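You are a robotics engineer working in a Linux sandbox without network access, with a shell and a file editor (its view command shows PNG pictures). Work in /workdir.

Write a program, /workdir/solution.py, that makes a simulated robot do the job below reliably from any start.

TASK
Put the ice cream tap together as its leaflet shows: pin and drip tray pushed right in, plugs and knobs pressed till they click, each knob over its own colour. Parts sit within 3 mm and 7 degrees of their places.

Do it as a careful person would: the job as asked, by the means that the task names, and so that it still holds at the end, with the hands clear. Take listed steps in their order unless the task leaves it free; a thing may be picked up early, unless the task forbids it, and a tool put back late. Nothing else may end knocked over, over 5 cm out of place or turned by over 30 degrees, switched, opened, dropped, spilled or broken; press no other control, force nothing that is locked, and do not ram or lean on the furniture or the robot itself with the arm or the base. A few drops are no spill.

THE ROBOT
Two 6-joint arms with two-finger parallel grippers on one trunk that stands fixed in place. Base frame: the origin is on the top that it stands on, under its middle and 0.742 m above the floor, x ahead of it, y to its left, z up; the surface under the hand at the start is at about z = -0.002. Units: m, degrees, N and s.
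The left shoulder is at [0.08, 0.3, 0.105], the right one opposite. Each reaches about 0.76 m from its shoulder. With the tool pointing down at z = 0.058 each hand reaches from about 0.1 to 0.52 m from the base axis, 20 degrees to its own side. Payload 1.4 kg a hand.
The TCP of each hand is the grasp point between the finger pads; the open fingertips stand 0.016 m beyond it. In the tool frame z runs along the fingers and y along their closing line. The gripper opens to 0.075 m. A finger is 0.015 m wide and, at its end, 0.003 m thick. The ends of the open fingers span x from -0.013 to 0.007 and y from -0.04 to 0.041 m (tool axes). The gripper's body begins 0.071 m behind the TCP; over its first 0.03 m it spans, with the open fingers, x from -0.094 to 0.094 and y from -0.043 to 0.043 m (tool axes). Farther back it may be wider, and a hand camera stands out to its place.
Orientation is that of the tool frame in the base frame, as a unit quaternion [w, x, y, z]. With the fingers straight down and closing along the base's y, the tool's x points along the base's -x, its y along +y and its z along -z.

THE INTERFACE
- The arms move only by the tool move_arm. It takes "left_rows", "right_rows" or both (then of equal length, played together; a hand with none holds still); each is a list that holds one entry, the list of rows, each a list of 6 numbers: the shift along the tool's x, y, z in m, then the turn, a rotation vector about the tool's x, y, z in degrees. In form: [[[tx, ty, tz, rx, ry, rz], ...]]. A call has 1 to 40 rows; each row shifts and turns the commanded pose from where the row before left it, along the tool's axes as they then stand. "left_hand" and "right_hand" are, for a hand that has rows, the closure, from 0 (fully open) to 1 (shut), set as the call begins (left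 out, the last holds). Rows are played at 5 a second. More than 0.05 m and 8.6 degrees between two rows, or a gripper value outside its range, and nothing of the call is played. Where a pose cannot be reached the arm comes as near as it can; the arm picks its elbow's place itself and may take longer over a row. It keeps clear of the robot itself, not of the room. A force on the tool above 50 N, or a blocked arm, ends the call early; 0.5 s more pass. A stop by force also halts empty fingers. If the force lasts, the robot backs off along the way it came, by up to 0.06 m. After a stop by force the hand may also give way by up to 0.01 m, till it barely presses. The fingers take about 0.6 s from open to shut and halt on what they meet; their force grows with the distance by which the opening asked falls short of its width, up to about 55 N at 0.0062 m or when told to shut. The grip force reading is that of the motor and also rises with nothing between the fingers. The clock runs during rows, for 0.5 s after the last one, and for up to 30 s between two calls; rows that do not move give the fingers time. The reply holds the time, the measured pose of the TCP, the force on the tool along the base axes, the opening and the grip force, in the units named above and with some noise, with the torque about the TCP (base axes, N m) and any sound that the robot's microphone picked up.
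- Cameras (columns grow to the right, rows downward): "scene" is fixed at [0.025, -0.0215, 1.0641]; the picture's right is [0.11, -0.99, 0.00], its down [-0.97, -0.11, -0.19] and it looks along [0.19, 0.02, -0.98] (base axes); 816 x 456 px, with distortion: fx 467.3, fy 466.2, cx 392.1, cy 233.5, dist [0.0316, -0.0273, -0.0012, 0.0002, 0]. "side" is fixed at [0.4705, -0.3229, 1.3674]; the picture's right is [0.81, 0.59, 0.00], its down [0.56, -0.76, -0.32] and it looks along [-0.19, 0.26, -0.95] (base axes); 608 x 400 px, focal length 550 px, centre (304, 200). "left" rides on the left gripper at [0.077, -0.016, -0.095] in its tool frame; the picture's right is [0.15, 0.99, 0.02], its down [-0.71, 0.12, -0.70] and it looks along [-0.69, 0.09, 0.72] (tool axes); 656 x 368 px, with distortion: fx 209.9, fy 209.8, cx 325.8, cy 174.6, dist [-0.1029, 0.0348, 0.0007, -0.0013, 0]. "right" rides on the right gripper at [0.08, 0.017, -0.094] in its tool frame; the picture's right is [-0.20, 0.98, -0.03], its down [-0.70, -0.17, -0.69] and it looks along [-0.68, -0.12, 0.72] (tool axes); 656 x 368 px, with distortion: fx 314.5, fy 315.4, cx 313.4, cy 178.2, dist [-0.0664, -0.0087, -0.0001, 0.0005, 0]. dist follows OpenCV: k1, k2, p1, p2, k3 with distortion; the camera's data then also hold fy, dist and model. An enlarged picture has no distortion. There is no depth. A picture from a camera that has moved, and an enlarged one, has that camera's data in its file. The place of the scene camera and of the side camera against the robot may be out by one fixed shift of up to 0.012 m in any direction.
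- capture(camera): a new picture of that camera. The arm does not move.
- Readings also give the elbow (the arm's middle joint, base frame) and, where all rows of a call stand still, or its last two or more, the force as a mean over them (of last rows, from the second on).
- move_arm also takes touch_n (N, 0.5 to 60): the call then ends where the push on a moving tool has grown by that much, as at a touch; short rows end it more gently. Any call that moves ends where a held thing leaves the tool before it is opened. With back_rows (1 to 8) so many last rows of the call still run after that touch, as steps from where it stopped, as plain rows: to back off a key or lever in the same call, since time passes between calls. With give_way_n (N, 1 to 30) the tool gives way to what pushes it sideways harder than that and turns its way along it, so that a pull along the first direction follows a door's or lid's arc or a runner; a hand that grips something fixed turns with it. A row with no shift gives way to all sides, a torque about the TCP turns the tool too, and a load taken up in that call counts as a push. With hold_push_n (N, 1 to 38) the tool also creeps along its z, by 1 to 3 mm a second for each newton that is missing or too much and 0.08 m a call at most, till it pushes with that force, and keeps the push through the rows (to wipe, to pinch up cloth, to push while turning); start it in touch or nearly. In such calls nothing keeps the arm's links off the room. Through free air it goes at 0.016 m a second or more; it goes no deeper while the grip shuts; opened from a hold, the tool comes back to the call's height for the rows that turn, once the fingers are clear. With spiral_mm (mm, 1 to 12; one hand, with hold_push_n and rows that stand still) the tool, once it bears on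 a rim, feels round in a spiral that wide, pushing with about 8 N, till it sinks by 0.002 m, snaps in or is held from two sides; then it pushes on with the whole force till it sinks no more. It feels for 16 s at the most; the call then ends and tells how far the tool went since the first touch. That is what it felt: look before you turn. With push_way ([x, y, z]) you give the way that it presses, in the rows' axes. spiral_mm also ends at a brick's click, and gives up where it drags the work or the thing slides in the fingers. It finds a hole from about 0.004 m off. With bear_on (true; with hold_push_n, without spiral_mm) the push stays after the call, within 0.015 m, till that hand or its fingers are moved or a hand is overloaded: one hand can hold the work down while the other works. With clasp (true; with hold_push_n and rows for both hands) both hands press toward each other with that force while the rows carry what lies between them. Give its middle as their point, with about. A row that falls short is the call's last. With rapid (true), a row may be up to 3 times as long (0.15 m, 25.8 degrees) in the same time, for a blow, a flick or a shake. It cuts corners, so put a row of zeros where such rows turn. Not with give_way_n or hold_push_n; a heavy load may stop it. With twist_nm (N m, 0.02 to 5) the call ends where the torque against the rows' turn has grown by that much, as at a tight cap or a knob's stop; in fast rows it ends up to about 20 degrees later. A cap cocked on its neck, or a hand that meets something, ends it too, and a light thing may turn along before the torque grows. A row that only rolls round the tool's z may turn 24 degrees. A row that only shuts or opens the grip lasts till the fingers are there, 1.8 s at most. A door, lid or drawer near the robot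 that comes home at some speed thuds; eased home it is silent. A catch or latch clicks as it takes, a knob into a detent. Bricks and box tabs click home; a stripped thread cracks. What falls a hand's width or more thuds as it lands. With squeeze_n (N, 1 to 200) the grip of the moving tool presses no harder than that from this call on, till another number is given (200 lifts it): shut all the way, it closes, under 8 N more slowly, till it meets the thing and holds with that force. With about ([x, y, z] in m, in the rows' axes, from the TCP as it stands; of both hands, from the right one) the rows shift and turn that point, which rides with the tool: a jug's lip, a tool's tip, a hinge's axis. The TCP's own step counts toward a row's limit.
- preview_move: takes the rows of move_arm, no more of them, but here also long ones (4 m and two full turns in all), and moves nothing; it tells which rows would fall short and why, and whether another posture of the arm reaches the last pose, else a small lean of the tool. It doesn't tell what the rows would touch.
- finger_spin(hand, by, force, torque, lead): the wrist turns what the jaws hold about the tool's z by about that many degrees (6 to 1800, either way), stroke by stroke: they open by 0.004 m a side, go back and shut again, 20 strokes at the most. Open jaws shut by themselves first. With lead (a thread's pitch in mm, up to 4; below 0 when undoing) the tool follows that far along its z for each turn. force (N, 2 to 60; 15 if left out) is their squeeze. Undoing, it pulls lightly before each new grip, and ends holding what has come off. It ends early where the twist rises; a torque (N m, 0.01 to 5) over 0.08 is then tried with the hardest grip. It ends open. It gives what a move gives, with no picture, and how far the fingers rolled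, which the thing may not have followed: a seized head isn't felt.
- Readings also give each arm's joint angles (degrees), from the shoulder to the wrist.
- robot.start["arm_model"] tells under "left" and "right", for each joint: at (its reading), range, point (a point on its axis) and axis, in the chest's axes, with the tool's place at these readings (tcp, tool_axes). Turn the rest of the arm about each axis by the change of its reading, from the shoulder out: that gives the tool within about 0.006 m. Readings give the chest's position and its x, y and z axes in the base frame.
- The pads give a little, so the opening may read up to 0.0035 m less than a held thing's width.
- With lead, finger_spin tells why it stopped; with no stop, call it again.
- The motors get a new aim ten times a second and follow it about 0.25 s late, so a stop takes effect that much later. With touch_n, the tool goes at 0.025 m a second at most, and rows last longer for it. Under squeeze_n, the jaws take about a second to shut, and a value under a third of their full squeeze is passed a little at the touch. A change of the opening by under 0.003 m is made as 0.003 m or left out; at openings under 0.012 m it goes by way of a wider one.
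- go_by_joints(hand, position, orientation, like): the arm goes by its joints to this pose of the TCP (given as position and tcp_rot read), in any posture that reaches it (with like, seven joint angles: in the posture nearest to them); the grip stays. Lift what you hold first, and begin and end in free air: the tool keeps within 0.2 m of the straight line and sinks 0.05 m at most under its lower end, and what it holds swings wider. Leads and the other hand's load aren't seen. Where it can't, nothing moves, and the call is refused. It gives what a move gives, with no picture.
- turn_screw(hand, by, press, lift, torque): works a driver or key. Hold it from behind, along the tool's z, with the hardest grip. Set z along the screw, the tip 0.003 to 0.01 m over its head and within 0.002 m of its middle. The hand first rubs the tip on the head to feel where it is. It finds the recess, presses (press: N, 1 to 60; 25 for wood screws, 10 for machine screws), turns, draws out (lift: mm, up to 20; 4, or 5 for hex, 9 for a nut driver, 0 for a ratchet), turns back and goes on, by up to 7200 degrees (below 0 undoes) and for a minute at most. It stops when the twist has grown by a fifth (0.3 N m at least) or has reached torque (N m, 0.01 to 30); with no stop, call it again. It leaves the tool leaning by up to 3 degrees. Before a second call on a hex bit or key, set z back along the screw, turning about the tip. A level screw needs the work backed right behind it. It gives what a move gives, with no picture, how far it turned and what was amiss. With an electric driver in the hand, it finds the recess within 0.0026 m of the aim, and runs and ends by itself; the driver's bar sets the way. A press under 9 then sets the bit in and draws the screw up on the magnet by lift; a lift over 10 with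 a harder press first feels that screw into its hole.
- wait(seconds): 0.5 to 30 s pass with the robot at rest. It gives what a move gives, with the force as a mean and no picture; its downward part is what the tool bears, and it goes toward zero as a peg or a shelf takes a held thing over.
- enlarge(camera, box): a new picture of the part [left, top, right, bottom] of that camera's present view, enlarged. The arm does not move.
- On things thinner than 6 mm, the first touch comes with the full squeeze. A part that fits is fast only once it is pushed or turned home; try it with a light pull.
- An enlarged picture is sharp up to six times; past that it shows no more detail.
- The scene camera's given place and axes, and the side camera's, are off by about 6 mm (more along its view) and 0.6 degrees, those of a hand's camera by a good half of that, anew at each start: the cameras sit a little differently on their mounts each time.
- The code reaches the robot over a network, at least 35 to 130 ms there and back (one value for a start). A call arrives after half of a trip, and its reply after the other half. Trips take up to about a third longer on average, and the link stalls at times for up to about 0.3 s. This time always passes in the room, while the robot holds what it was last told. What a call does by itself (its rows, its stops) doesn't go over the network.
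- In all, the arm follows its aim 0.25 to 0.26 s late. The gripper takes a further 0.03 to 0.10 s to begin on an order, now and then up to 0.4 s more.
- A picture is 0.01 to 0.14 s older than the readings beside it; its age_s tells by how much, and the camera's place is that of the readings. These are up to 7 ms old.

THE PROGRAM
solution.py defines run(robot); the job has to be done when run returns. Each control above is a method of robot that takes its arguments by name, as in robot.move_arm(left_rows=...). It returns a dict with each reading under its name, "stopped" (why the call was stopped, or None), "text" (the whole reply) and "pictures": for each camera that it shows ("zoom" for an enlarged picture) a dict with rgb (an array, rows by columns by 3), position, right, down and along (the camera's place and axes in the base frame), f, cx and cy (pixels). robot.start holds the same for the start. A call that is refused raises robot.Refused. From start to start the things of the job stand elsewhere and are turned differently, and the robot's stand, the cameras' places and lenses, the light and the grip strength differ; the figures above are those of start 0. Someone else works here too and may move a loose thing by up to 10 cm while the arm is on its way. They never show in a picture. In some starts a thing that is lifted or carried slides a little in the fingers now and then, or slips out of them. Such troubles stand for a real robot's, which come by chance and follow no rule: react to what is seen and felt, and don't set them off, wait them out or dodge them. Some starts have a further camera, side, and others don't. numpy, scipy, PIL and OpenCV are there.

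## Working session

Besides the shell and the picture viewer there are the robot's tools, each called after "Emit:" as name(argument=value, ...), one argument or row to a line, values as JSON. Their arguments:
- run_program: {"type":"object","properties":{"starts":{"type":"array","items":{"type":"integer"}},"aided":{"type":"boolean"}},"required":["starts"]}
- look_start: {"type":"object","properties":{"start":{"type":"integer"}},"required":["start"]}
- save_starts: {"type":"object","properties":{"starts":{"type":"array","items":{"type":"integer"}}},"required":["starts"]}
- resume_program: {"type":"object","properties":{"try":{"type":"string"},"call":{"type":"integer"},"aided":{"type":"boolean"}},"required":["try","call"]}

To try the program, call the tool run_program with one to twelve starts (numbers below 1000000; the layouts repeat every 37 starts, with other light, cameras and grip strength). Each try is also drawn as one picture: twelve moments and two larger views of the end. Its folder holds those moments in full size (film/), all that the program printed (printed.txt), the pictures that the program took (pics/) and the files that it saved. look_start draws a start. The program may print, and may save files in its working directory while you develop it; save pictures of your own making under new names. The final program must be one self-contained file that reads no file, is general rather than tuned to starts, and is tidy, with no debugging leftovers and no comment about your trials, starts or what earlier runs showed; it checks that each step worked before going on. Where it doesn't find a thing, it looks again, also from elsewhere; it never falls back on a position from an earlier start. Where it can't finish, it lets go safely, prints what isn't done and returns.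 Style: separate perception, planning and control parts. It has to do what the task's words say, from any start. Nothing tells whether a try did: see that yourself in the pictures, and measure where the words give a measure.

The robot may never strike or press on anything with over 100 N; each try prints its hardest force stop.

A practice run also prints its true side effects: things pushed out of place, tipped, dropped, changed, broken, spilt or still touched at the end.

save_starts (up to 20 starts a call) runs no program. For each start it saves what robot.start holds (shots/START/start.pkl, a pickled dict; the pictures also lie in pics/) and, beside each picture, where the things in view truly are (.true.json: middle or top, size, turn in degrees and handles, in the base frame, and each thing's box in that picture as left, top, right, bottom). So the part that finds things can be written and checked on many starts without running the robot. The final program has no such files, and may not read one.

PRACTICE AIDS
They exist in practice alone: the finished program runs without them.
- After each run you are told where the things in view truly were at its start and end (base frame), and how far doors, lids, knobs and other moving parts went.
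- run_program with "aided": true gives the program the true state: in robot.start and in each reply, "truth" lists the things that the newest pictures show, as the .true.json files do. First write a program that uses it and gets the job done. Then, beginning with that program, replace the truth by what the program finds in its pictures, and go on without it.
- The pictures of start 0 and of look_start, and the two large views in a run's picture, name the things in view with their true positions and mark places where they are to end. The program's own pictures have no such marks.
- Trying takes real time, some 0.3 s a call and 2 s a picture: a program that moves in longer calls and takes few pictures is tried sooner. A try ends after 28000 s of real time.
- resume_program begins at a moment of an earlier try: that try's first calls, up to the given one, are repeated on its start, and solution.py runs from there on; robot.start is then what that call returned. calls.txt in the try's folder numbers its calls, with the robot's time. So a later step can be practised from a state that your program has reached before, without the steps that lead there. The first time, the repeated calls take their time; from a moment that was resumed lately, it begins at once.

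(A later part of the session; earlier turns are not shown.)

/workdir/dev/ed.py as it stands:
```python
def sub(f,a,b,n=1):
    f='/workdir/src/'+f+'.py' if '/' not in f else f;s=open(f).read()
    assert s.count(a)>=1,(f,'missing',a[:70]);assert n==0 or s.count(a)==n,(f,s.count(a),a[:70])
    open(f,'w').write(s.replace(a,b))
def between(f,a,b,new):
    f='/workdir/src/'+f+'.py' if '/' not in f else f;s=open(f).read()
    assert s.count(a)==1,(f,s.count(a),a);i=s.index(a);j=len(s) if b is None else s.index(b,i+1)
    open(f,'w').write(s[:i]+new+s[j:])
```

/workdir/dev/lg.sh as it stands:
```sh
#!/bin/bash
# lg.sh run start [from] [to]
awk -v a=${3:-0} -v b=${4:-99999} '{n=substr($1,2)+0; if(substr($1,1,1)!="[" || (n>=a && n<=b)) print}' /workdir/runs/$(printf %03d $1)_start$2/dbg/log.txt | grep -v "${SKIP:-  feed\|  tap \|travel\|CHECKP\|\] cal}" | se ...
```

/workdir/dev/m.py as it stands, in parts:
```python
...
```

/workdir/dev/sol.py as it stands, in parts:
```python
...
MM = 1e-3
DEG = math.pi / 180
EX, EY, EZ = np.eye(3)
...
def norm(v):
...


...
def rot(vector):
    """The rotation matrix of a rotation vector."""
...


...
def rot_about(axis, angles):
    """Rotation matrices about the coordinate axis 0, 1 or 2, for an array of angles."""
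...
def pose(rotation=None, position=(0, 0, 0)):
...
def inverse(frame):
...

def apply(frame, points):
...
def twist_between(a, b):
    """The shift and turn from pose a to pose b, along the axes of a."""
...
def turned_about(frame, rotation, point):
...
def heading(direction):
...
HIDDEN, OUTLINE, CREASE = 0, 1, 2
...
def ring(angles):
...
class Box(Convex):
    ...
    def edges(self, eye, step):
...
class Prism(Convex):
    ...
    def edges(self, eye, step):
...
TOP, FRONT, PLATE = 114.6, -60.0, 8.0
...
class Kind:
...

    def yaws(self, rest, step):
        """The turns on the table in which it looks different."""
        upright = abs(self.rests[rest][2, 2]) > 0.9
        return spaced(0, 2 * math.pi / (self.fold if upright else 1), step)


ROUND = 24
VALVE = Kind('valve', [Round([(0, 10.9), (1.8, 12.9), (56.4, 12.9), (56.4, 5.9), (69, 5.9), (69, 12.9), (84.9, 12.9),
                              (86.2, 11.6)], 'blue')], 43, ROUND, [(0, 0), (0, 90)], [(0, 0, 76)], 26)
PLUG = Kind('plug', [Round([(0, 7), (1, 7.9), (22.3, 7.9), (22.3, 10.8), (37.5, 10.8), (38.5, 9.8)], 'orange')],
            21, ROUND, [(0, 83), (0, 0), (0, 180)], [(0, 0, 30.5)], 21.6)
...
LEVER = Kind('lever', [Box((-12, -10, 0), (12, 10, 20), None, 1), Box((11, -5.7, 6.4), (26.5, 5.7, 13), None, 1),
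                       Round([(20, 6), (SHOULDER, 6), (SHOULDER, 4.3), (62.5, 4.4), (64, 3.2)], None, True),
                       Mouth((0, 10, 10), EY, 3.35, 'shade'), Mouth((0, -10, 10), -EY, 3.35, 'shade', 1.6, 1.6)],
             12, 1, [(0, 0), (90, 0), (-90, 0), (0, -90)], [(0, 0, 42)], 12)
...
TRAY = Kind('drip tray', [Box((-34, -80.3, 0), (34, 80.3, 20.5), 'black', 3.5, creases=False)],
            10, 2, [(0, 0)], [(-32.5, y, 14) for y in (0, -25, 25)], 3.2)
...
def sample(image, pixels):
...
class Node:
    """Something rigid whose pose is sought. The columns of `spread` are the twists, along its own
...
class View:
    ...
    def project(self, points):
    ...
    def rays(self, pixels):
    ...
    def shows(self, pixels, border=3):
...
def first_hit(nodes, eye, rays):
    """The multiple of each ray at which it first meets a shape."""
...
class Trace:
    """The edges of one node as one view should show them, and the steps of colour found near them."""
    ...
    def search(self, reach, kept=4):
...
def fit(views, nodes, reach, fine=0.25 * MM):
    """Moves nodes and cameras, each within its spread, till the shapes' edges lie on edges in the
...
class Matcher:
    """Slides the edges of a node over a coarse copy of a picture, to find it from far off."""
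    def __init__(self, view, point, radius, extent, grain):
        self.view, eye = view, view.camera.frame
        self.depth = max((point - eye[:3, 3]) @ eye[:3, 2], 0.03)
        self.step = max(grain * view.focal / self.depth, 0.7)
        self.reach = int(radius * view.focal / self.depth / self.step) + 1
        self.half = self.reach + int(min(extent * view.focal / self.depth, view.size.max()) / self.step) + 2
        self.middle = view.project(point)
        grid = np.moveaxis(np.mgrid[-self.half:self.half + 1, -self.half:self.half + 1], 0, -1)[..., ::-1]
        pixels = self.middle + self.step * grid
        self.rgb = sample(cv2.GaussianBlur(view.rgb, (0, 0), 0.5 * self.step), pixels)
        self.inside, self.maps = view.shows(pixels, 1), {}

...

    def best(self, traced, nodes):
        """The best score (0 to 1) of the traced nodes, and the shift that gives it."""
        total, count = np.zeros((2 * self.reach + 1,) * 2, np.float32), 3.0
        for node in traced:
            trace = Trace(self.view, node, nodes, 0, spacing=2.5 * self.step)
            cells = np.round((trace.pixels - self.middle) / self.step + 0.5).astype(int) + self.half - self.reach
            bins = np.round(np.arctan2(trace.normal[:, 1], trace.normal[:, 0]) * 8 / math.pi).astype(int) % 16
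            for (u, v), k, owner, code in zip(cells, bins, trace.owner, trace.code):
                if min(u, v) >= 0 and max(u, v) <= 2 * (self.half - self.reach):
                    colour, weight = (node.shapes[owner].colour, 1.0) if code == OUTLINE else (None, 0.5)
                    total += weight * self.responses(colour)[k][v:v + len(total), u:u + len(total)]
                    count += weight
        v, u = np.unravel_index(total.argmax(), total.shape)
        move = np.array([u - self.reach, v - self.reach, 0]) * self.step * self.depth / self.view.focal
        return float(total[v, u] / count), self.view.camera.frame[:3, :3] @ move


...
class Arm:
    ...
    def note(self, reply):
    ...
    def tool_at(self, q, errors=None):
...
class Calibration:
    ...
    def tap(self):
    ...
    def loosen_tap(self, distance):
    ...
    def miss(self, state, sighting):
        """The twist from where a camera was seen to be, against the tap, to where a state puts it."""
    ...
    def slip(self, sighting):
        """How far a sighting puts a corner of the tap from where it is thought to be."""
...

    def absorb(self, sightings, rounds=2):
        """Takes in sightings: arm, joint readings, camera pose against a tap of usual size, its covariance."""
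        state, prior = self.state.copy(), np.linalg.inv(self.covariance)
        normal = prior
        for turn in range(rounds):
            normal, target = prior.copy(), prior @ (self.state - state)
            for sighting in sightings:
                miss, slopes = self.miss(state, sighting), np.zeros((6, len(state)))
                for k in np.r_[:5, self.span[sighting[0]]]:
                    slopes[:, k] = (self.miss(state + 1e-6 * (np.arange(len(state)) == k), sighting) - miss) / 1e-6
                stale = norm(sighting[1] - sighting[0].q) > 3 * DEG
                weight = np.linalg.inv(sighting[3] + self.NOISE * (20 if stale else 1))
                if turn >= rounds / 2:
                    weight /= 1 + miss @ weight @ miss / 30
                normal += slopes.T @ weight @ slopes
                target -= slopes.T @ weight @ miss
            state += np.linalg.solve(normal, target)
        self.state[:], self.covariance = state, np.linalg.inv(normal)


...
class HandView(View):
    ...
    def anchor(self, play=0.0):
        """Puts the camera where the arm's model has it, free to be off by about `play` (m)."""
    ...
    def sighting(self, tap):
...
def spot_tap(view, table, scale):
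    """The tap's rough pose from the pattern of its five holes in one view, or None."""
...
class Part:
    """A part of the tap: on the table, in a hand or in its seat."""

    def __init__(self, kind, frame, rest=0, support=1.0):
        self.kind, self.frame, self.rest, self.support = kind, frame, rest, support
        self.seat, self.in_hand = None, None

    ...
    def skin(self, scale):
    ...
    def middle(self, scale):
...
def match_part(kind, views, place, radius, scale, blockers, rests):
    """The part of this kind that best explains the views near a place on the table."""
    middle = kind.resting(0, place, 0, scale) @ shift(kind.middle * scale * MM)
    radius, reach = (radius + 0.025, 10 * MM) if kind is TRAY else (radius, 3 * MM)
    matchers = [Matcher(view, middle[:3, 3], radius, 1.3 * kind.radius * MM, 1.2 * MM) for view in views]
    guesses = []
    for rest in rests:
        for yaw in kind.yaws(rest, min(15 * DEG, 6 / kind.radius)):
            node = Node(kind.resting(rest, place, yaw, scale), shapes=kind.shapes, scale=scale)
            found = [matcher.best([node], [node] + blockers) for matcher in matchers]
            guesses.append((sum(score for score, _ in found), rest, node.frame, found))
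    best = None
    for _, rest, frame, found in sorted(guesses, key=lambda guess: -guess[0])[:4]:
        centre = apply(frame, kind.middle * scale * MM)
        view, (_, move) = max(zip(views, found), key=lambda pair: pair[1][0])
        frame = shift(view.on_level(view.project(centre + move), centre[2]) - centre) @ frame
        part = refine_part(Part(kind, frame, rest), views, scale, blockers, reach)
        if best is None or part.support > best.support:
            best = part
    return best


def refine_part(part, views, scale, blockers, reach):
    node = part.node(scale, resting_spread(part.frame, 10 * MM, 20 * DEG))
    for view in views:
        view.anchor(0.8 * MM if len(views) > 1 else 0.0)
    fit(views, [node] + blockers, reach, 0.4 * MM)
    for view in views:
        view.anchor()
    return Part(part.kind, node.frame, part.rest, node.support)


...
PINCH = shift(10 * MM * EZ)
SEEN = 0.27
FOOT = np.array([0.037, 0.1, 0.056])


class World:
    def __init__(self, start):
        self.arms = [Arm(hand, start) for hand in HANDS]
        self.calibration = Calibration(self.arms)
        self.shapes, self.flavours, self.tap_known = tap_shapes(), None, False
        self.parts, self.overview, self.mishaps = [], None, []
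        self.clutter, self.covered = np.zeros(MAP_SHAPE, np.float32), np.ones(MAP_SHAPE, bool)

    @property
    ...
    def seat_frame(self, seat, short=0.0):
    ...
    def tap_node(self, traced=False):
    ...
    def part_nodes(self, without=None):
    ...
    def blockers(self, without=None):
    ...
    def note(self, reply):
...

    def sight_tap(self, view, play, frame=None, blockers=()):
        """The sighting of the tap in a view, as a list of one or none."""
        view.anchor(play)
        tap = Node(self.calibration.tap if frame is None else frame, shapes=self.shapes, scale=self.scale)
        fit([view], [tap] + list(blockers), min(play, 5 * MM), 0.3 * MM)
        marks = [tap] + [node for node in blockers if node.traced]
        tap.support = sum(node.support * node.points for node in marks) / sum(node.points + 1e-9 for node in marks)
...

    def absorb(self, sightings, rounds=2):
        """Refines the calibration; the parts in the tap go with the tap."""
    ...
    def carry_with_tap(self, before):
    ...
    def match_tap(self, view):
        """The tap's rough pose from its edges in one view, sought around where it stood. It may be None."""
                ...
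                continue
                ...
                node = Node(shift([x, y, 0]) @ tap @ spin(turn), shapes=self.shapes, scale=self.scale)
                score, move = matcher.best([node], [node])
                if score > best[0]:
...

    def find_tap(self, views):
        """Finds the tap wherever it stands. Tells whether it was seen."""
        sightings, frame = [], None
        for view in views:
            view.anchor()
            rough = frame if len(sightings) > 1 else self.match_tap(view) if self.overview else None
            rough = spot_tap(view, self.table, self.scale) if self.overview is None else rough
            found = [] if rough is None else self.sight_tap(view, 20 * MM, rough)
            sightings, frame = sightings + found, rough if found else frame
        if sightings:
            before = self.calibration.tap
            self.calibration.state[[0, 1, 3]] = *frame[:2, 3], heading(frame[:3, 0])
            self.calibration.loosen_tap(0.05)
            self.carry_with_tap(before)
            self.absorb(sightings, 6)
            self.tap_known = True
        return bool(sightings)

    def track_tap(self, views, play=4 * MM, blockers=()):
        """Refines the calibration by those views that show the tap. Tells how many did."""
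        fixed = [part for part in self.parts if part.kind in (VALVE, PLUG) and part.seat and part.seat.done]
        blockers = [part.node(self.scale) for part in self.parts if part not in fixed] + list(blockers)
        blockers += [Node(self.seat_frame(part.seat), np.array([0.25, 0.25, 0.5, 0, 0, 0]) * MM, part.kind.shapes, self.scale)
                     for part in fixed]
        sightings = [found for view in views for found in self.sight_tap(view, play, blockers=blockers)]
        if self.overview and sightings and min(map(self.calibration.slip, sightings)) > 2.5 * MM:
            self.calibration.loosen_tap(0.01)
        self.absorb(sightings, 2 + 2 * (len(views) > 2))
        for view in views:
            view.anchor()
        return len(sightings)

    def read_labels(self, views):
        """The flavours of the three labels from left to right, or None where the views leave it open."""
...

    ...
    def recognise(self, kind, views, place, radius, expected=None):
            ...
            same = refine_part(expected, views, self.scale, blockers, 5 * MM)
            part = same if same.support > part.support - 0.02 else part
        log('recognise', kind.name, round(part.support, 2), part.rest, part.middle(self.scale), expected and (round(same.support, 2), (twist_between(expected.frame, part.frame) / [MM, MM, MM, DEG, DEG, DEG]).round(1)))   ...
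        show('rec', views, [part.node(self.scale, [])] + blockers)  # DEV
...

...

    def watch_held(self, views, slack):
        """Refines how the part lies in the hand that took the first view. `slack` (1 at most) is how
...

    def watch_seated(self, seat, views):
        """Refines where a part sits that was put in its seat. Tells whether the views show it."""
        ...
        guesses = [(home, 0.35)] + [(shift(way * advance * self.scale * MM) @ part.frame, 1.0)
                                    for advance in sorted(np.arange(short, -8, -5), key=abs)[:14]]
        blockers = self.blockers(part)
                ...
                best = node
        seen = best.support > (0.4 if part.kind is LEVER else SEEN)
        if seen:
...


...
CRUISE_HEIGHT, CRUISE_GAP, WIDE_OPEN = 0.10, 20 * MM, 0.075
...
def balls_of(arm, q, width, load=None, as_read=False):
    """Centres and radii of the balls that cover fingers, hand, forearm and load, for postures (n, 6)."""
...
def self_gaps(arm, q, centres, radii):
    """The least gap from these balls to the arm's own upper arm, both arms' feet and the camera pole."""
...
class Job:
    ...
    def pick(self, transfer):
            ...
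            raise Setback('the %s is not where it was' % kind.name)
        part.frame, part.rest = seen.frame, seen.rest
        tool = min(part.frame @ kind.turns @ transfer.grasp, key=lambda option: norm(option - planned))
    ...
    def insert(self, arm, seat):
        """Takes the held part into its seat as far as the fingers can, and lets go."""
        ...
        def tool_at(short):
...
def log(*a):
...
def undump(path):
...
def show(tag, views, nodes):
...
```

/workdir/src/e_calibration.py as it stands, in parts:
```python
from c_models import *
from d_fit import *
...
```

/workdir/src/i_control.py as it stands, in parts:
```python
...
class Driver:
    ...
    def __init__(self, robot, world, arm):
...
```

```bash
cd /workdir && export SKIP='CHECKP\|  tap\|  feed\|travel\|\] cal'; W=130 dev/lg.sh 20 2 506 940 | grep -v "offset\|settled\|checked" | cut -c1-200; grep "SETBACK" runs/020_start2/dbg/log.txt | tail -1; grep "stock" runs/020_start2/dbg/log.txt
```

```text
[506 779s] SETBACK the lever is not seen in the fingers
[513 793s] held 0.34 100 [-0.7 0. -0.4 0.4 -1.3 -0.2]
[577 916s] seated 0.63 144 [-0.74 0.6 0.253]
[577 916s] stock [('valve', 0.76), ('valve', 0.71), ('valve', 0.68), ('plug', 0.72), ('plug', 0.68), ('lever', 0.52), ('drip ', 0.
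[581 949s] recognise lever 0.28 0 [0.028 -0.04 0.001] (0.23, ([-6.8, -3.9, 0.1, -0.1, 0. , -155.1]))
[585 962s] recognise lever 0.18 3 [0.058 0.112 0.001] None
[589 971s] recognise lever 0.26 2 [0.062 -0.037 -0.001] None
[595 994s] recognise lever 0.24 2 [0.112 -0.291 -0.001] None
[599 1005s] recognise lever 0.17 1 [0.673 0.17 -0. ] None
[603 1015s] seated 0.23 138 [25. 0. 0.]
[605 1015s] seated 0.24 155 [25. 0. 0.]
[605 1015s] transfer lever [-33. -55. 114.6] right 0.8 lean 30 None
[608 1022s] recognise lever 0.78 0 [0.369 -0.196 0.002] (0.78, ([-0.4, 1. , 0.2, -0.1, 0.1, -2.6]))
[616 1032s] picked lever miss 1.1 width 10.5
[619 1035s] held 0.78 93 [-0. -0. -0.3 -0.4 0.8 -0.7]
[626 1050s] held 0.72 113 [0.5 0.1 -0.4 -0. -1. -0.1]
[631 1054s] held 0.71 108 [0.2 0.2 -0.3 0. 0. 0. ]
[638 1059s] held 0.68 111 [0.1 0. -0.1 0. -0.3 -0.1]
[643 1063s] held 0.71 113 [-0.1 0.1 -0.2 0.1 -0.1 0.1]
[656 1075s] held 0.69 82 [-0. -0.2 0. -0.3 0.3 -0.4]
[663 1081s] seated 0.7 103 [0.218 1.095 1.154]
[663 1081s] SETBACK a part is not in sight
[716 1196s] seated 0.69 125 [-0.739 0.67 0.541]
[718 1196s] seated 0.66 149 [-0.036 0.289 0.276]
[718 1196s] stock [('valve', 0.76), ('valve', 0.71), ('valve', 0.68), ('plug', 0.72), ('plug', 0.68), ('lever', 0.52), ('lever', 0
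[722 1226s] recognise lever 0.22 0 [0.036 0.03 0.002] (0.19, ([-24.1, 8.5, -0.1, 0. , -0.2, 138.7]))
[727 1250s] recognise lever 0.24 3 [0.057 -0.033 0.001] None
[732 1267s] recognise lever 0.26 0 [0.103 -0.297 0.002] None
[736 1279s] recognise lever 0.41 1 [0.041 0.125 -0. ] None
[736 1279s] transfer lever [-33. 0. 114.6] left 4.3 lean 60 None
[739 1286s] recognise lever 0.63 1 [0.039 0.127 -0. ] (0.63, ([2.3, -0.1, -2.8, 0.1, -4.6, -0. ]))
[749 1300s] picked lever miss 1.8 width 10.5
[752 1303s] held 0.62 151 [-0.9 0.6 1.6 -0. 5. -0.1]
[758 1316s] held 0.58 186 [0.7 -0.1 -1.1 -0.1 1.1 -0.1]
[763 1320s] held 0.62 177 [0.1 -0.1 -0. -0.4 -0.4 -0. ]
[778 1348s] held 0.58 118 [-0.1 -0.1 -0. 0.1 0.3 0.1]
[785 1353s] held 0.61 168 [0.1 0.3 -0.2 0. 0.1 0.1]
[789 1356s] held 0.64 177 [-0.2 -0.2 0.3 0.2 -0.3 -0. ]
[792 1358s] held 0.64 176 [-0. -0. 0.1 -0.1 0.1 -0. ]
[807 1381s] held 0.6 117 [-0. -0.1 -0.3 -0.2 0.8 -0.1]
[814 1387s] held 0.6 163 [0.2 0.3 -0.2 -0.2 -0.2 0.1]
[819 1391s] held 0.66 171 [-0.1 -0.3 0.1 0.1 -0.2 -0.2]
[834 1414s] held 0.64 89 [-0.4 0.1 0.2 0.1 0.5 0.1]
[841 1420s] seated 0.6 106 [2.238 0.45 0.324]
[847 1435s] seated 0.63 120 [2.124 0.86 0.779]
[858 1447s] press 6.0 [-3.4 -3.6 -2.2] [11. -0.2 1.4] [-0.1 -0.3 -0.3]
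[863 1451s] seated 0.64 116 [0.246 0.231 0.292]
[869 1467s] seated 0.25 135 [-0.73 0.691 0.541]
[871 1467s] seated 0.68 148 [0.336 0.374 0.16 ]
[873 1467s] seated 0.65 142 [-0.095 0.367 0.346]
[873 1467s] SETBACK a lever has shifted
[925 1583s] seated 0.66 135 [0.468 0.526 0.508]
[927 1583s] seated 0.62 147 [-0.003 0.51 0.672]
[927 1583s] stock [('valve', 0.76), ('valve', 0.71), ('valve', 0.68), ('plug', 0.72), ('plug', 0.68), ('lever', 0.41), ('lever', 0
[930 1616s] !! move_arm {'right hand out of reach, approached as far as the arm can': 'row 25 (row 25: the arm would meet the othe
[931 1617s] !! move_arm {'right hand out of reach, approached as far as the arm can': 'row 1 (row 1: the arm would meet the other 
[932 1617s] recognise lever 0.23 0 [0.02 -0.045 0.002] (0.23, ([-0.2, -0.6, 0.2, 0. , 0.1, 2.8]))
[932 1617s] SETBACK the right arm was stopped: it found no way there; nothing moved
[936 1628s] renewed [0.09 -0.28 0. -0.22 -0.15 0.19]
[937 1632s] FINISH ['lever', 'pin', 'vanilla knob', 'berry knob', 'cocoa knob', 'drip tray']
[937 1632s] END real 1611 cpu 239 pics 263
[932 1617s] SETBACK the right arm was stopped: it found no way there; nothing moved
[56 123s] stock [('drip ', 0.81), ('valve', 0.76), ('valve', 0.71), ('valve', 0.68), ('plug', 0.72), ('plug', 0.68), ('vanil', 0.52), ('berry', 0.72), ('cocoa', 0.68), ('pin', 0.55), ('lever', 0.52), ('lever', 0.47), ('lever', 0.45)]
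[577 916s] stock [('valve', 0.76), ('valve', 0.71), ('valve', 0.68), ('plug', 0.72), ('plug', 0.68), ('lever', 0.52), ('drip ', 0.84), ('vanil', 0.6), ('berry', 0.59), ('cocoa', 0.74), ('pin', 0.55), ('lever', 0.61), ('lever', 0.38)]
[718 1196s] stock [('valve', 0.76), ('valve', 0.71), ('valve', 0.68), ('plug', 0.72), ('plug', 0.68), ('lever', 0.52), ('lever', 0.61), ('drip ', 0.84), ('vanil', 0.52), ('berry', 0.63), ('cocoa', 0.77), ('pin', 0.52), ('lever', 0.38)]
[927 1583s] stock [('valve', 0.76), ('valve', 0.71), ('valve', 0.68), ('plug', 0.72), ('plug', 0.68), ('lever', 0.41), ('lever', 0.61), ('drip ', 0.85), ('vanil', 0.62), ('berry', 0.64), ('cocoa', 0.75), ('pin', 0.57), ('lever', 0.36)]
```

```bash
cd /workdir && export SKIP='CHECKP\|  tap\|  feed\|\] cal'; W=150 dev/lg.sh 20 3 660 664;  W=150 dev/lg.sh 20 3 714 740 | grep -A12 transfer; echo; W=150 dev/lg.sh 20 5 636 660 | grep -A9 transfer; echo;  W=150 dev/lg.sh 20 5 985 1002; echo; W=200 dev/lg.sh 20 7 56 67
```

```text
[661 927s] seated 0.57 63 [-0.355 1.021 0.242]
[661 927s] transfer cocoa knob [-33. -55. 170.8] left 2.4 lean -50 None
[663 934s] travel left [0, 4, 2] [-21. -0. 36. 25. -26. 41.] lack [-0. 0.5 -0.4 0.3 -0.1 0.1]
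[664 934s] recognise cocoa knob 0.17 2 [0.355 0.101 0.011] (0.0, ([-21.7, 14.9, 1.4, 80.5, 61.3, 80.4]))
[664 934s] SETBACK the cocoa knob is not where it was
[714 1038s] transfer cocoa knob [-33. -55. 170.8] left 5.0 lean -50 None
[716 1050s] travel left [0, 1, 2] [-37. 18. -1. 57. -10. 36.] lack [-0.1 0.4 0.8 -0.4 0.2 -0.2]
[717 1050s] recognise cocoa knob 0.68 0 [0.37 0.053 0.006] (0.68, ([-0.1, 2.2, -0.4, 0.9, 0. , -0. ]))
[724 1060s] picked cocoa knob miss 0.9 width 24.1
[727 1062s] held 0.5 61 [-0.2 -0. -0. -0. -0.1 -0. ]
[730 1071s] travel left [5, 2, 1] [-73. 44. -46. 77. 50. 112.] lack [-0.1 -0.1 1.4 -0.2 -0.1 -0.4]
[731 1071s] held 0.71 53 [-0.4 0.3 3. -0.1 14.8 -0.2]
[731 1071s] offset [29.078 9.338 15.079]
[733 1074s] SETBACK the left arm cannot reach there
[738 1088s] travel left [2, 5, 2] [-15. 12. 31. 54. -33. -77.] lack [-0.1 -0. 0.6 -0.6 -0.2 0.1]
[739 1088s] held 0.64 75 [-0.2 0. 0.2 -0.1 0.7 -0.1]

[641 978s] transfer pin [-33. 73.3 124.4] right 7.7 lean -70 None
[643 986s] travel right [0, 1, 2] [5. 0. 20. 56. 4. -10.] lack [-0.1 0.3 0.3 -1. 0.3 -0. ]
[644 986s] recognise pin 0.73 0 [0.366 -0.26 0.005] (0.37, ([0.1, -9. , 1.8, -2.6, -0. , 0.1]))
[652 996s] picked pin miss 1.2 width 16.7
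[655 999s] held 0.56 86 [-0.4 -0. -0.2 0. 0.8 -0. ]
[655 999s] SETBACK the pin cannot be seated as it is held
[658 1006s] travel left [0, 1, 0] [25. -25. 0. 75. 0. 0.] lack [1. -0.9 1. 0.4 -0.8 1. ]

[992 1470s] held 0.6 65 [-0.1 0.1 0.1 -0. -0.3 0. ]
[992 1470s] offset [1.199 0.973 0.355]
[999 1477s] seated 0.67 79 [0.97 1.283 0.358]
[999 1477s] SETBACK no free way for the right arm
[1002 1485s] travel right [0, 1, 0] [-25. -25. 0. 75. -0. -0.] lack [-0.8 -0.3 -0.5 0.8 0.2 -0.3]

[56 122s] travel right [0, 1, 0] [-25. -25. 0. 75. -0. -0.] lack [-0.9 -0.5 0.2 0.9 0.1 -0.3]
[56 122s] stock [('drip ', 0.9), ('valve', 0.76), ('valve', 0.74), ('valve', 0.72), ('plug', 0.76), ('plug', 0.65), ('vanil', 0.67), ('berry', 0.69), ('cocoa', 0.77), ('pin', 0.56), ('lever', 0.53), (
[56 122s] transfer valve [0. -55. 62.6] right 0.7 lean 30 None
[57 152s] travel right [0, 1, 0] [58. -27. 36. 55. 19. -31.] lack [-0.1 0.3 0.4 -0.1 0.4 -0.6]
[58 152s] recognise valve 0.49 0 [0.142 -0.066 0.043] (0.45, ([-1. , 1.8, 0.4, -0. , 0.1, 11. ]))
[64 160s] picked valve miss 1.1 width 27.0
[66 162s] !! move_arm {'stopped': 'stopped in row 3 (right hand): the held thing left the tool; the commanded pose is now the measured one', 'stopped in row 3 (right hand)': 'the held thing left the t
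[66 162s] SETBACK the right arm was stopped: stopped in row 3 (right hand): the held thing left the tool; the commanded pose is now the measured one
```

```bash
cd /workdir && python3 dev/m.py 230 1500 runs/020_start2/dbg/0{758,778,807,834}_held.jpg runs/020_start2/dbg/0{841,863}_seated.jpg; for x in "7 258" "2 930"; do set -- $x; sed -n "$2p" runs/020_start$1/dbg/calls.txt | tr '|' '\n' | grep "position\|rot\|joint angles\|reach\|elbow" | grep -v chest | cut -c1-260; done; grep -l "would meet" runs/01[3-9]*/dbg/log.txt runs/020*/dbg/log.txt; sed -n '136,213p' src/a_geometry.py | grep -A8 "def posture"
```

```text
 left_position: [0.1197, -0.092, 0.1746] 
 left_tcp_rot: [0.094, 0.278, 0.954, -0.058] 
 left_joint angles: [79.5, 27.3, 0.0, 58.2, 83.7, 96.6, 46.4] 
 left_elbow: [0.0859, 0.1609, 0.3402] 
 left hand out of reach, approached as far as the arm can: row 21 (row 21: the arm would meet the other arm; short by 0.003 m and 3.0 degrees) 
 right_position: [0.4166, -0.113, 0.1744] 
 right_tcp_rot: [0.261, -0.079, 0.961, 0.053] 
 right_joint angles: [28.5, 10.5, 0.0, 84.5, 54.7, 96.4, 17.4] 
 right_elbow: [0.1199, -0.2678, 0.3649] 
 left_position: [0.3345, -0.0123, 0.2082] 
 left_tcp_rot: [0.088, 0.059, 0.941, -0.321] 
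 left_joint angles: [35.6, 13.0, 0.0, 79.8, 56.5, 64.8, 35.5] 
 left_elbow: [0.1241, 0.2539, 0.362] 
 right_position: [0.0514, -0.0214, 0.1736] 
 right_tcp_rot: [-0.251, 0.194, 0.948, -0.012] 
 right_joint angles: [66.9, 2.0, 0.0, 101.1, 84.7, 61.9, 88.1] 
 right_elbow: [0.072, -0.273, 0.369] 
 right hand out of reach, approached as far as the arm can: row 25 (row 25: the arm would meet the other arm; short by 0.004 m and 1.0 degrees) 
runs/013_start0/dbg/log.txt
runs/013_start5/dbg/log.txt
runs/013_start7/dbg/log.txt
runs/014_start0/dbg/log.txt
runs/020_start2/dbg/log.txt
runs/020_start7/dbg/log.txt
    def posture(self, readings, tool):
        """The joint angles that agree best with the joints' rounded readings and the tool's noisy one."""
        q = (np.array(readings)[self.USED] - self.ZERO) * self.signs * DEG
        slopes, noise = self.jacobian(q), np.diag([0.15 * MM] * 3 + [0.07 * DEG] * 3) / (0.03 * DEG)
        expected = self.forward(q)
        miss = np.append((tool - expected)[:3, 3], rotvec(tool[:3, :3] @ expected[:3, :3].T))
        return q + slopes.T @ np.linalg.solve(slopes @ slopes.T + noise ** 2, miss)

    def solve(self, tools, offsets=0.0):
```

View /workdir/tmp/m.png

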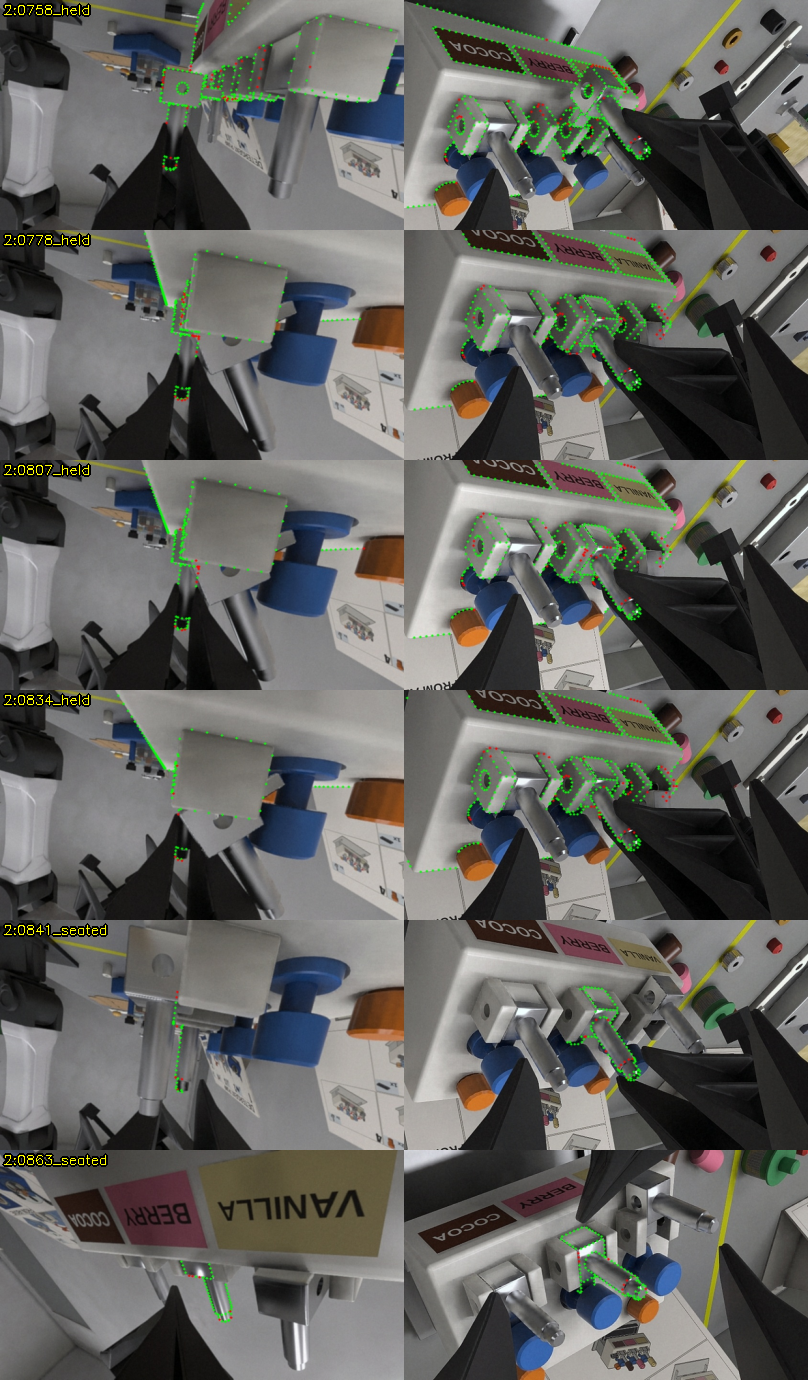

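```bash
cd /workdir && grep -l "preview" runs/*/solution.py runs/*/calls.txt 2>/dev/null | head -5; cat > tmp/a.py <<'E'
import sys;sys.path.insert(0,'/workdir/dev')
from sol import *
import re,glob
for st,n in ((7,258),(2,930)):
    job=undump(sorted(glob.glob(f'runs/020_start{st}/dbg/*_ck.pkl'))[1]);w=job.world
    line=open(f'runs/020_start{st}/dbg/calls.txt').read().split('\n')[n-1]
    r={k.strip():eval(v) for k,v in re.findall(r'\| ([a-z_ ]+): (\[[-0-9., ]+\]|[-0-9.]+) ',line)}
    for a in w.arms: a.note(r)
    a,b=w.arms
    (c1,r1),(c2,r2)=[balls_of(x,x.q[None],WIDE_OPEN,as_read=True) for x in (a,b)]
    d=np.linalg.norm(c1[0][:,None]-c2[0],axis=2)-r1[:,None]-r2
    print(st,(a.q/DEG).round(),(b.q/DEG).round(),d.min(),np.array(np.unravel_index(d.argmin(),d.shape))-len(r1),[self_gaps(x,x.q[None],*balls_of(x,x.q[None],WIDE_OPEN,as_read=True)) for x in (a,b)])
    for k in (n-1,n): print(open(f'runs/020_start{st}/dbg/calls.txt').read().split('\n')[k].split('can:')[-1][:400])
E
python3 tmp/a.py
```

```text
runs/003_start0/solution.py
runs/014_start0/solution.py
runs/003_start0/calls.txt
runs/014_start0/calls.txt
7 [-80.  27. -32.  84.   7. -46.] [28. 10. -6. 55. -6. 17.] 0.048574275492310186 [-6 -2] [array([0.049]), array([0.187])]
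 row 21 (row 21: the arm would meet the other arm; short by 0.003 m and 3.0 degrees) | right_position: [0.4166, -0.113, 0.1744] | right_tcp_rot: [0.261, -0.079, 0.961, 0.053] | right_force: [-0.6, 0.2, -1.4] | right_torque: [0.0, -0.03, -0.01] | right_width: 0.0411 | right_finger_force: 0.1 | right_joint angles: [28.5, 10.5, 0.0, 84.5, 54.7, 96.4, 17.4] | right_elbow: [0.1199, -0.2678, 0.3649] | l
 row 1 (row 1: the arm would meet the other arm; short by 0.005 m and 1.0 degrees) | right_position: [0.4166, -0.113, 0.1744] | right_tcp_rot: [0.261, -0.079, 0.961, 0.053] | right_force: [-1.0, -0.3, -1.4] | right_torque: [0.01, -0.02, -0.02] | right_width: 0.0411 | right_finger_force: 0.0 | right_joint angles: [28.5, 10.5, 0.0, 84.5, 54.7, 96.4, 17.4] | right_elbow: [0.1199, -0.2678, 0.3649] | l
2 [-36.  13. -10.  57. -25. -35.] [67.  2. 11. 85. 28. 88.] 0.04597165310602277 [-7 -6] [array([0.18]), array([0.047])]
 row 25 (row 25: the arm would meet the other arm; short by 0.004 m and 1.0 degrees) | right joints allow a turn about the tool's z of: [20.0, 0.0] | chest position: [0.0002, -0.0001, 0.105] | chest axes: [[1.0, 0.0, 0.0], [0.0, 1.0, 0.0], [0.0, 0.0, 1.0]]
 row 1 (row 1: the arm would meet the other arm; short by 0.006 m and 2.0 degrees) | right joints allow a turn about the tool's z of: [20.0, 0.0] | chest position: [0.0002, -0.0001, 0.105] | chest axes: [[1.0, 0.0, 0.0], [0.0, 1.0, 0.0], [0.0, 0.0, 1.0]]
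```

```bash
cd /workdir && grep -h -m3 "preview" runs/014_start0/solution.py | cut -c1-200; grep -h "preview" runs/014_start0/dbg/calls.txt | awk 'length<700' | sort -t' ' -k3,8 -u | head -3 | cut -c1-600; grep -h -m2 "preview" runs/014_start0/dbg/log.txt | cut -c1-500; cat > tmp/a.py <<'E'
import sys;sys.path.insert(0,'/workdir/dev')
from sol import *
import re,glob
for st in (2,3,5,7,9):
    job=undump(sorted(glob.glob(f'runs/020_start{st}/dbg/*_ck.pkl'))[1]);w=job.world;out=[]
    for line in open(f'runs/020_start{st}/dbg/calls.txt'):
        if 'move_arm' not in line[:20]: continue
        r={k.strip():eval(v) for k,v in re.findall(r'\| ([a-z_ ]+): (\[[-0-9., ]+\]|[-0-9.]+) ',line)}
        for a in w.arms: a.note(r)
        (c1,r1),(c2,r2)=[balls_of(x,x.q[None],WIDE_OPEN,as_read=True) for x in w.arms]
        d=np.linalg.norm(c1[0][:,None]-c2[0],axis=2)-r1[:,None]-r2
        out.append((round(d.min()*1000),int(line.split()[0]),*(np.array(np.unravel_index(d.argmin(),d.shape))-len(r1)).tolist()))
    out.sort();sel=[]
    for o in out:
        if all(abs(o[1]-s[1])>40 for s in sel): sel.append(o)
    print(st,sel[:6])
E
python3 tmp/a.py
```

```text
    def preview(qs):
        return robot.robot.preview_move(left_rows=[rows])['text']
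        t = preview(q0 + s[:, None] * (goal - q0)); n, why = first(t)
2 [(46, 930, -7, -6), (47, 113, -7, -11), (48, 484, -16, -7), (48, 843, -24, -69), (49, 385, -6, -69), (51, 156, -69, -49)]
3 [(33, 262, -47, -47), (40, 1003, -24, -69), (42, 925, -27, -68), (44, 630, -24, -3), (50, 377, -67, -47), (56, 848, -62, -47)]
5 [(35, 902, -33, -46), (38, 831, -24, -7), (42, 327, -56, -68), (44, 205, -46, -47), (44, 968, -24, -33), (44, 1176, -47, -24)]
7 [(28, 1209, -4, -5), (39, 1118, -46, -49), (40, 1032, -46, -49), (41, 1074, -46, -49), (47, 1465, -46, -50), (49, 258, -6, -2)]
9 [(36, 763, -35, -62), (37, 448, -39, -24), (42, 394, -45, -25), (43, 1109, -47, -47), (46, 538, -24, -6), (48, 998, -5, -47)]
```

```bash
cd /workdir && cp -r src /tmp/src_020 && grep -n "\.rest\b\|, rest" src/*.py | cut -c1-140; cat > tmp/e.py <<'E'
import sys;sys.path.insert(0,'/workdir/dev')
from ed import *
between('d_fit','    def best(self, traced, nodes):',None,'''    def edges(self, node, nodes):
        """The points of a node's edges in view, and for each the map of responses and its weight."""
        trace = Trace(self.view, node, nodes, 0, spacing=2.5 * self.step)
        bins = np.round(np.arctan2(trace.normal[:, 1], trace.normal[:, 0]) * 8 / math.pi).astype(int) % 16
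        maps = [self.responses(node.shapes[owner].colour if code == OUTLINE else None)[k]
                for k, owner, code in zip(bins, trace.owner, trace.code)]
        return apply(node.frame, trace.points * node.scale * MM), maps, np.where(trace.code == OUTLINE, 1.0, 0.5)

    def cells(self, points):
        return np.round((self.view.project(points) - self.middle) / self.step + 0.5).astype(int) + self.half

    def best(self, node, blockers=()):
        """The best score (0 to 1) of a node, and the shift across the view that gives it."""
        total, count = np.zeros((2 * self.reach + 1,) * 2, np.float32), 3.0
        points, maps, weights = self.edges(node, [node, *blockers])
        for (u, v), responses, weight in zip(self.cells(points) - self.reach, maps, weights):
            if min(u, v) >= 0 and max(u, v) <= 2 * (self.half - self.reach):
                total += weight * responses[v:v + len(total), u:u + len(total)]
                count += weight
        v, u = np.unravel_index(total.argmax(), total.shape)
        move = np.array([u - self.reach, v - self.reach, 0]) * self.step * self.depth / self.view.focal
        return float(total[v, u] / count), self.view.camera.frame[:3, :3] @ move

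    def hide(self, blockers):
        """Leaves out what these nodes cover, and their edges."""
        hits = first_hit(blockers, self.view.camera.frame[:3, 3], self.view.rays(self.pixels).reshape(-1, 3))
        self.inside &= ~ndimage.binary_dilation(np.isfinite(hits).reshape(self.inside.shape), iterations=2)

    def rate(self, node, blockers, moves):
        """The scores (0 to 1) of a node when it is shifted by each of these moves."""
        total, count = np.zeros(len(moves)), 10.0
        points, maps, weights = self.edges(node, [node, *blockers])
        for cells, responses, weight in zip(self.cells(points[:, None] + moves).clip(0, 2 * self.half), maps, weights):
            total += weight * responses[cells[:, 1], cells[:, 0]]
            count += weight * (1 + self.inside[cells[:, 1], cells[:, 0]]) / 2
        return total / count
''')
sub('d_fit','''        pixels = self.middle + self.step * grid
        self.rgb = sample(cv2.GaussianBlur(view.rgb, (0, 0), 0.5 * self.step), pixels)
        self.inside, self.maps = view.shows(pixels, 1), {}''','''        self.pixels = self.middle + self.step * grid
        self.rgb = sample(cv2.GaussianBlur(view.rgb, (0, 0), 0.5 * self.step), self.pixels)
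        self.inside, self.maps = view.shows(self.pixels, 1), {}''')
sub('f_table','matcher.best([node], [node] + blockers)','matcher.best(node, blockers)')
sub('g_world','matcher.best([node], [node])','matcher.best(node)')
# Part.rest is not needed
sub('f_table','''    def __init__(self, kind, frame, rest=0, support=1.0):
        self.kind, self.frame, self.rest, self.support = kind, frame, rest, support''','''    def __init__(self, kind, frame, support=1.0):
        self.kind, self.frame, self.support = kind, frame, support''')
sub('f_table','for score, _ in found), rest, node.frame, found))','for score, _ in found), node.frame, found))')
sub('f_table','for _, rest, frame, found in sorted','for _, frame, found in sorted')
sub('f_table','Part(kind, frame, rest)','Part(kind, frame)')
sub('f_table','node.frame, part.rest, node.support','node.frame, node.support')
sub('j_job','part.frame, part.rest = seen.frame, seen.rest','part.frame = seen.frame')
sub('g_world','round(part.support, 2), part.rest,','round(part.support, 2), round(part.frame[2, 2], 1),')

# the tap
between('g_world','    def sight_tap(','    def absorb(','''    def sight_tap(self, view, frame, play, blockers=()):
        """How well a view bears out the tap near this pose, and the sighting. Valves and plugs that are
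        home count as marks of the tap."""
        view.anchor(play)
        nodes, move = [Node(frame, shapes=self.shapes, scale=self.scale), *blockers], frame @ inverse(self.calibration.tap)
        for part in self.parts:
            if part.kind in (VALVE, PLUG) and part.seat and part.seat.done:
                spread = np.array([0.25, 0.25, 0.5, 0, 0, 0]) * MM
                nodes.append(Node(move @ self.seat_frame(part.seat), spread, part.kind.shapes, self.scale))
            else:
                nodes.append(Part(part.kind, move @ part.frame if part.seat else part.frame).node(self.scale))
        fit([view], nodes, min(play, 5 * MM), 0.3 * MM)
        points = sum(node.points for node in nodes)
        support = sum(node.support * node.points for node in nodes) / points if points > 50 else 0.0
        if points > 50: log('  tap', view.arm.hand, round(support, 2), points, (self.calibration.miss(self.calibration.state, view.sighting(nodes[0])) / [MM, MM, MM, DEG, DEG, DEG]).round(1))  # DEV
        return support, view.sighting(nodes[0])

    def seek_tap(self, view, rough):
        """The sighting of the tap in a view from a camera that may be tilted by several degrees, or None."""
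        top, best = apply(rough, TOP * self.scale * MM * EZ), (SURE, None)
        for tilt in [0 * EZ, *(4 * DEG * ring(np.arange(6) * math.pi / 3)), *(8 * DEG * ring(np.arange(10) * math.pi / 5))]:
            found = self.sight_tap(view, turned_about(rough, rot(tilt), top), 20 * MM)
            best = max(best, found, key=lambda option: option[0])
            if best[0] > SURE + 0.1:
                break
        return best[1]

''')
between('g_world','    def find_tap(','    def read_labels(','''    def find_tap(self, views):
        """Finds the tap wherever it stands. Tells whether it was seen."""
        sightings, frame = [], None
        for view in views:
            view.anchor()
            rough = frame if len(sightings) > 1 else self.match_tap(view) if self.overview else None
            rough = spot_tap(view, self.table, self.scale) if self.overview is None else rough
            found = None if rough is None else self.seek_tap(view, rough)
            if found:
                sightings, frame = sightings + [found], rough
        if sightings:
            before = self.calibration.tap
            self.calibration.state[[0, 1, 3]] = *frame[:2, 3], heading(frame[:3, 0])
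            self.calibration.loosen_tap(0.05)
            self.carry_with_tap(before)
            self.absorb(sightings, 6)
            self.tap_known = True
        return bool(sightings)

    def track_tap(self, views, play, least, blockers=()):
        """Refines the calibration by the views that bear the tap out by `least`. Gives the arm of each."""
        found = [self.sight_tap(view, self.calibration.tap, play, blockers) for view in views]
        sightings = [sighting for support, sighting in found if support > least]
        if self.overview and sightings and min(map(self.calibration.slip, sightings)) > 2.5 * MM:
            self.calibration.loosen_tap(0.01)
        self.absorb(sightings, 2 + 2 * (len(views) > 2))
        for view in views:
            view.anchor()
        return [sighting[0] for sighting in sightings]

''')
sub('g_world','SEEN = 0.27\n','SEEN, SURE = 0.27, 0.52\n')
between('g_world','    def watch_held(','    def watch_seated(','''    def likely_slips(self, views):
        """The few slides and turns between the pads that best explain views of a held part."""
        part, tool = views[0].arm.held, views[0].tool
        slides = np.array([(x, 0, z) for x in np.arange(-24, 25, 1.5) for z in np.arange(-24, 25, 1.5)]) * MM
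        tilts = np.arange(-90, 91, 5) * DEG
        matchers = [Matcher(view, part.middle(self.scale), 0.03, part.kind.radius * MM, MM) for view in views]
        matchers[0].hide(views[0].gripper[:3])
        scores = -0.1 * np.abs(tilts)[:, None] - 3 * np.linalg.norm(slides, axis=1)
        for row, tilt in zip(scores, tilts):
            frame = tool.frame @ PINCH @ pose(rot_about(1, tilt)) @ inverse(PINCH) @ part.in_hand
            node = Node(frame, shapes=part.kind.shapes, scale=self.scale)
            row += sum(matcher.rate(node, self.blockers(part), slides @ tool.frame[:3, :3].T) for matcher in matchers)
        peaks = np.argwhere(scores == ndimage.maximum_filter(scores.reshape(len(tilts), 33, 33), 5).reshape(scores.shape))
        return [pose(rot_about(1, tilts[i]), slides[j]) for i, j in peaks[np.argsort(-scores[tuple(peaks.T)])[:5]]]

    def fit_held(self, views, in_hand, slack, reach, slip=np.eye(4)):
        """The held part's node, fitted from this pose in the hand after a slip."""
        part = views[0].arm.held
        for view in views:
            view.anchor(0.5 * MM * (len(views) > 1))
        spread = np.array([4 * MM, 0.7 * MM, 4 * MM, 2 * DEG, 8 * DEG, 2 * DEG]) * (0.4 if part.kind is TRAY else 1)
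        grip = Node(PINCH @ slip, spread * slack, parent=views[0].tool)
        roll = [0, 0, 0, 0, 0, 10 * DEG * slack * (part.kind is LEVER)]
        held = Node(inverse(PINCH) @ in_hand, roll, part.kind.shapes, self.scale, parent=grip)
        held.shaded = True
        fit(views, [held, self.tap_node(len(views) > 1)] + self.part_nodes(part), reach)
        return held

    def watch_held(self, views, slack):
        """Refines how the part lies in the hand that took the first view. `slack` (1 at most) is how
        unsure that is. Tells whether the views show the part."""
        arm = views[0].arm
        part = arm.held
        best = self.fit_held(views, part.in_hand, slack, (3 + 4 * slack) * MM)
        others = [self.fit_held(views, part.in_hand, 1, 10 * MM)]
        if best.support < 0.6:
            others += [self.fit_held(views, part.in_hand, 1, 3 * MM, slip) for slip in self.likely_slips(views)]
        if part.kind.fold == ROUND and slack == 1 and len(views) > 1:
            others.append(self.fit_held(views, part.in_hand @ part.kind.flip(self.scale), 1, 5 * MM))
        first = best.support  # DEV
        best = max([best] + others, key=lambda node: node.support + 0.07 * (node is best))
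        log('held', round(best.support, 2), best.points, (twist_between(inverse(PINCH), inverse(PINCH) @ inverse(arm.tool_at(views[0].q)) @ best.frame @ inverse(part.in_hand)) / [MM, MM, MM, DEG, DEG, DEG]).round(1), np.round([first] + [n.support for n in others], 2))  # DEV
        show('held', views, [best, self.tap_node(len(views) > 1)] + self.part_nodes(part))  # DEV
        seen = best.support > least_support(part.kind)
        if seen:
            part.in_hand = inverse(arm.tool_at(views[0].q)) @ best.frame
            part.frame = arm.tool @ part.in_hand
        return seen

''')
sub('g_world','''class World:''','''def least_support(kind):
    """How well pictures must bear a part out for it to count as seen. Bare metal has edges all over."""
    return 0.4 if kind.colour is None else 0.27


class World:''')
sub('g_world','SEEN, SURE = 0.27, 0.52\n','SURE = 0.52\n')
sub('g_world','seen = best.support > (0.4 if part.kind is LEVER else SEEN)','seen = best.support > least_support(part.kind)')
sub('g_world','''for advance in sorted(np.arange(short, -8, -5), key=abs)[:14]]''','''for advance in sorted(np.arange(short, -8 - 24 * (part.kind is LEVER), -5), key=abs)[:14]]''')
sub('g_world','''            part = same if same.support > part.support - 0.02 else part''','''            part = same if same.support > part.support - (0.1 if expected.support > 0.6 else 0.02) else part''')
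sub('c_models','''    def yaws(self, rest, step):''','''    def flip(self, scale):
        """The change of its pose that swaps its two ends."""
        return pose(rot_about(0, math.pi), EZ * self.skin[:, 2].max() * scale * MM)

    def yaws(self, rest, step):''')
E
python3 tmp/e.py; cat build.py | head -40; grep -h "recognise" runs/01[3-9]*/dbg/log.txt runs/020*/dbg/log.txt | grep -v None | python3 -c "
import sys,re
for l in sys.stdin:
    m=re.search(r'array\(\[(.*)\]\)',l);t=eval(m.group(1))
    if (t[3]**2+t[4]**2)**.5>60 and float(l.split('recognise')[1].split('[')[0].split()[-2])>.4: print(re.sub(' +',' ',l.strip())[:120])"
```

```text
src/a_geometry.py:203:        q6 = np.arctan2(rest[..., 2, 1], rest[..., 1, 1])
src/c_models.py:57:    def __init__(self, name, shapes, middle, fold, rests, grips, width):
src/c_models.py:69:    def resting(self, rest, place, yaw, scale):
src/c_models.py:75:    def yaws(self, rest, step):
src/f_table.py:45:    def __init__(self, kind, frame, rest=0, support=1.0):
src/f_table.py:46:        self.kind, self.frame, self.rest, self.support = kind, frame, rest, support
src/f_table.py:219:def match_part(kind, views, place, radius, scale, blockers, rests):
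src/f_table.py:229:            guesses.append((sum(score for score, _ in found), rest, node.frame, found))
src/f_table.py:231:    for _, rest, frame, found in sorted(guesses, key=lambda guess: -guess[0])[:4]:
src/f_table.py:235:        part = refine_part(Part(kind, frame, rest), views, scale, blockers, reach)
src/f_table.py:242:    node = part.node(scale, resting_spread(part.frame, 10 * MM, 20 * DEG))
src/f_table.py:248:    return Part(part.kind, node.frame, part.rest, node.support)
src/f_table.py:251:def find_parts(overview, kind, wanted, scale, taken, rests):
src/f_table.py:257:            part = match_part(kind, views, place, (12 + 0.15 * kind.radius) * MM, scale, overview.blockers, rests)
src/g_world.py:190:                self.parts += find_parts(self.overview, kind, wanted, self.scale, self.explained(3 * MM), rests)[:wanted]
src/g_world.py:218:        log('recognise', kind.name, round(part.support, 2), part.rest, part.middle(self.scale), expected and (round(same.
src/j_job.py:164:        part.frame, part.rest = seen.frame, seen.rest
"""python3 build.py [final] [key=value ...]"""
import sys,glob,re,ast
final='final' in sys.argv
opts={a.split('=')[0]:(int(a.split('=')[1]) if a.split('=')[1].isdigit() else a.split('=')[1]) for a in sys.argv[1:] if '=' in a}
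parts=[]
for f in sorted(glob.glob('/workdir/src/*.py')):
    L=[l for l in open(f).read().split('\n') if not re.match(r'from [a-z]_\w+ import \*',l) and not (final and l.endswith('# DEV'))]
    parts.append('\n'.join(L).strip('\n'))
s='\n\n\n'.join(parts)+'\n'
if not final:
    s="import os\nos.environ['OMP_NUM_THREADS']=os.environ['OPENBLAS_NUM_THREADS']='1'\n"+s+open('/workdir/dev/harness.py').read().replace('__OPTS__',repr(opts))
    open('/workdir/dev/sol.py','w').write(s)
ast.parse(s)
if 'lib' not in sys.argv: open('/workdir/solution.py','w').write(s)
print(len(s.split('\n')),'lines')
if 'lib' not in sys.argv: exec(open('/workdir/dev/lint.py').read())
[335 696s] recognise valve 0.66 1 [ 0.128 -0.092 0.011] (0.31, array([ 0.2, -0.4, 108.7, -179.6, 0. , 0. ]))
[343 723s] recognise valve 0.64 1 [ 0.129 -0.09 0.012] (0.59, array([ -0.7, 1.6, 94.7, 179.7, -0. , -0.3]))
```

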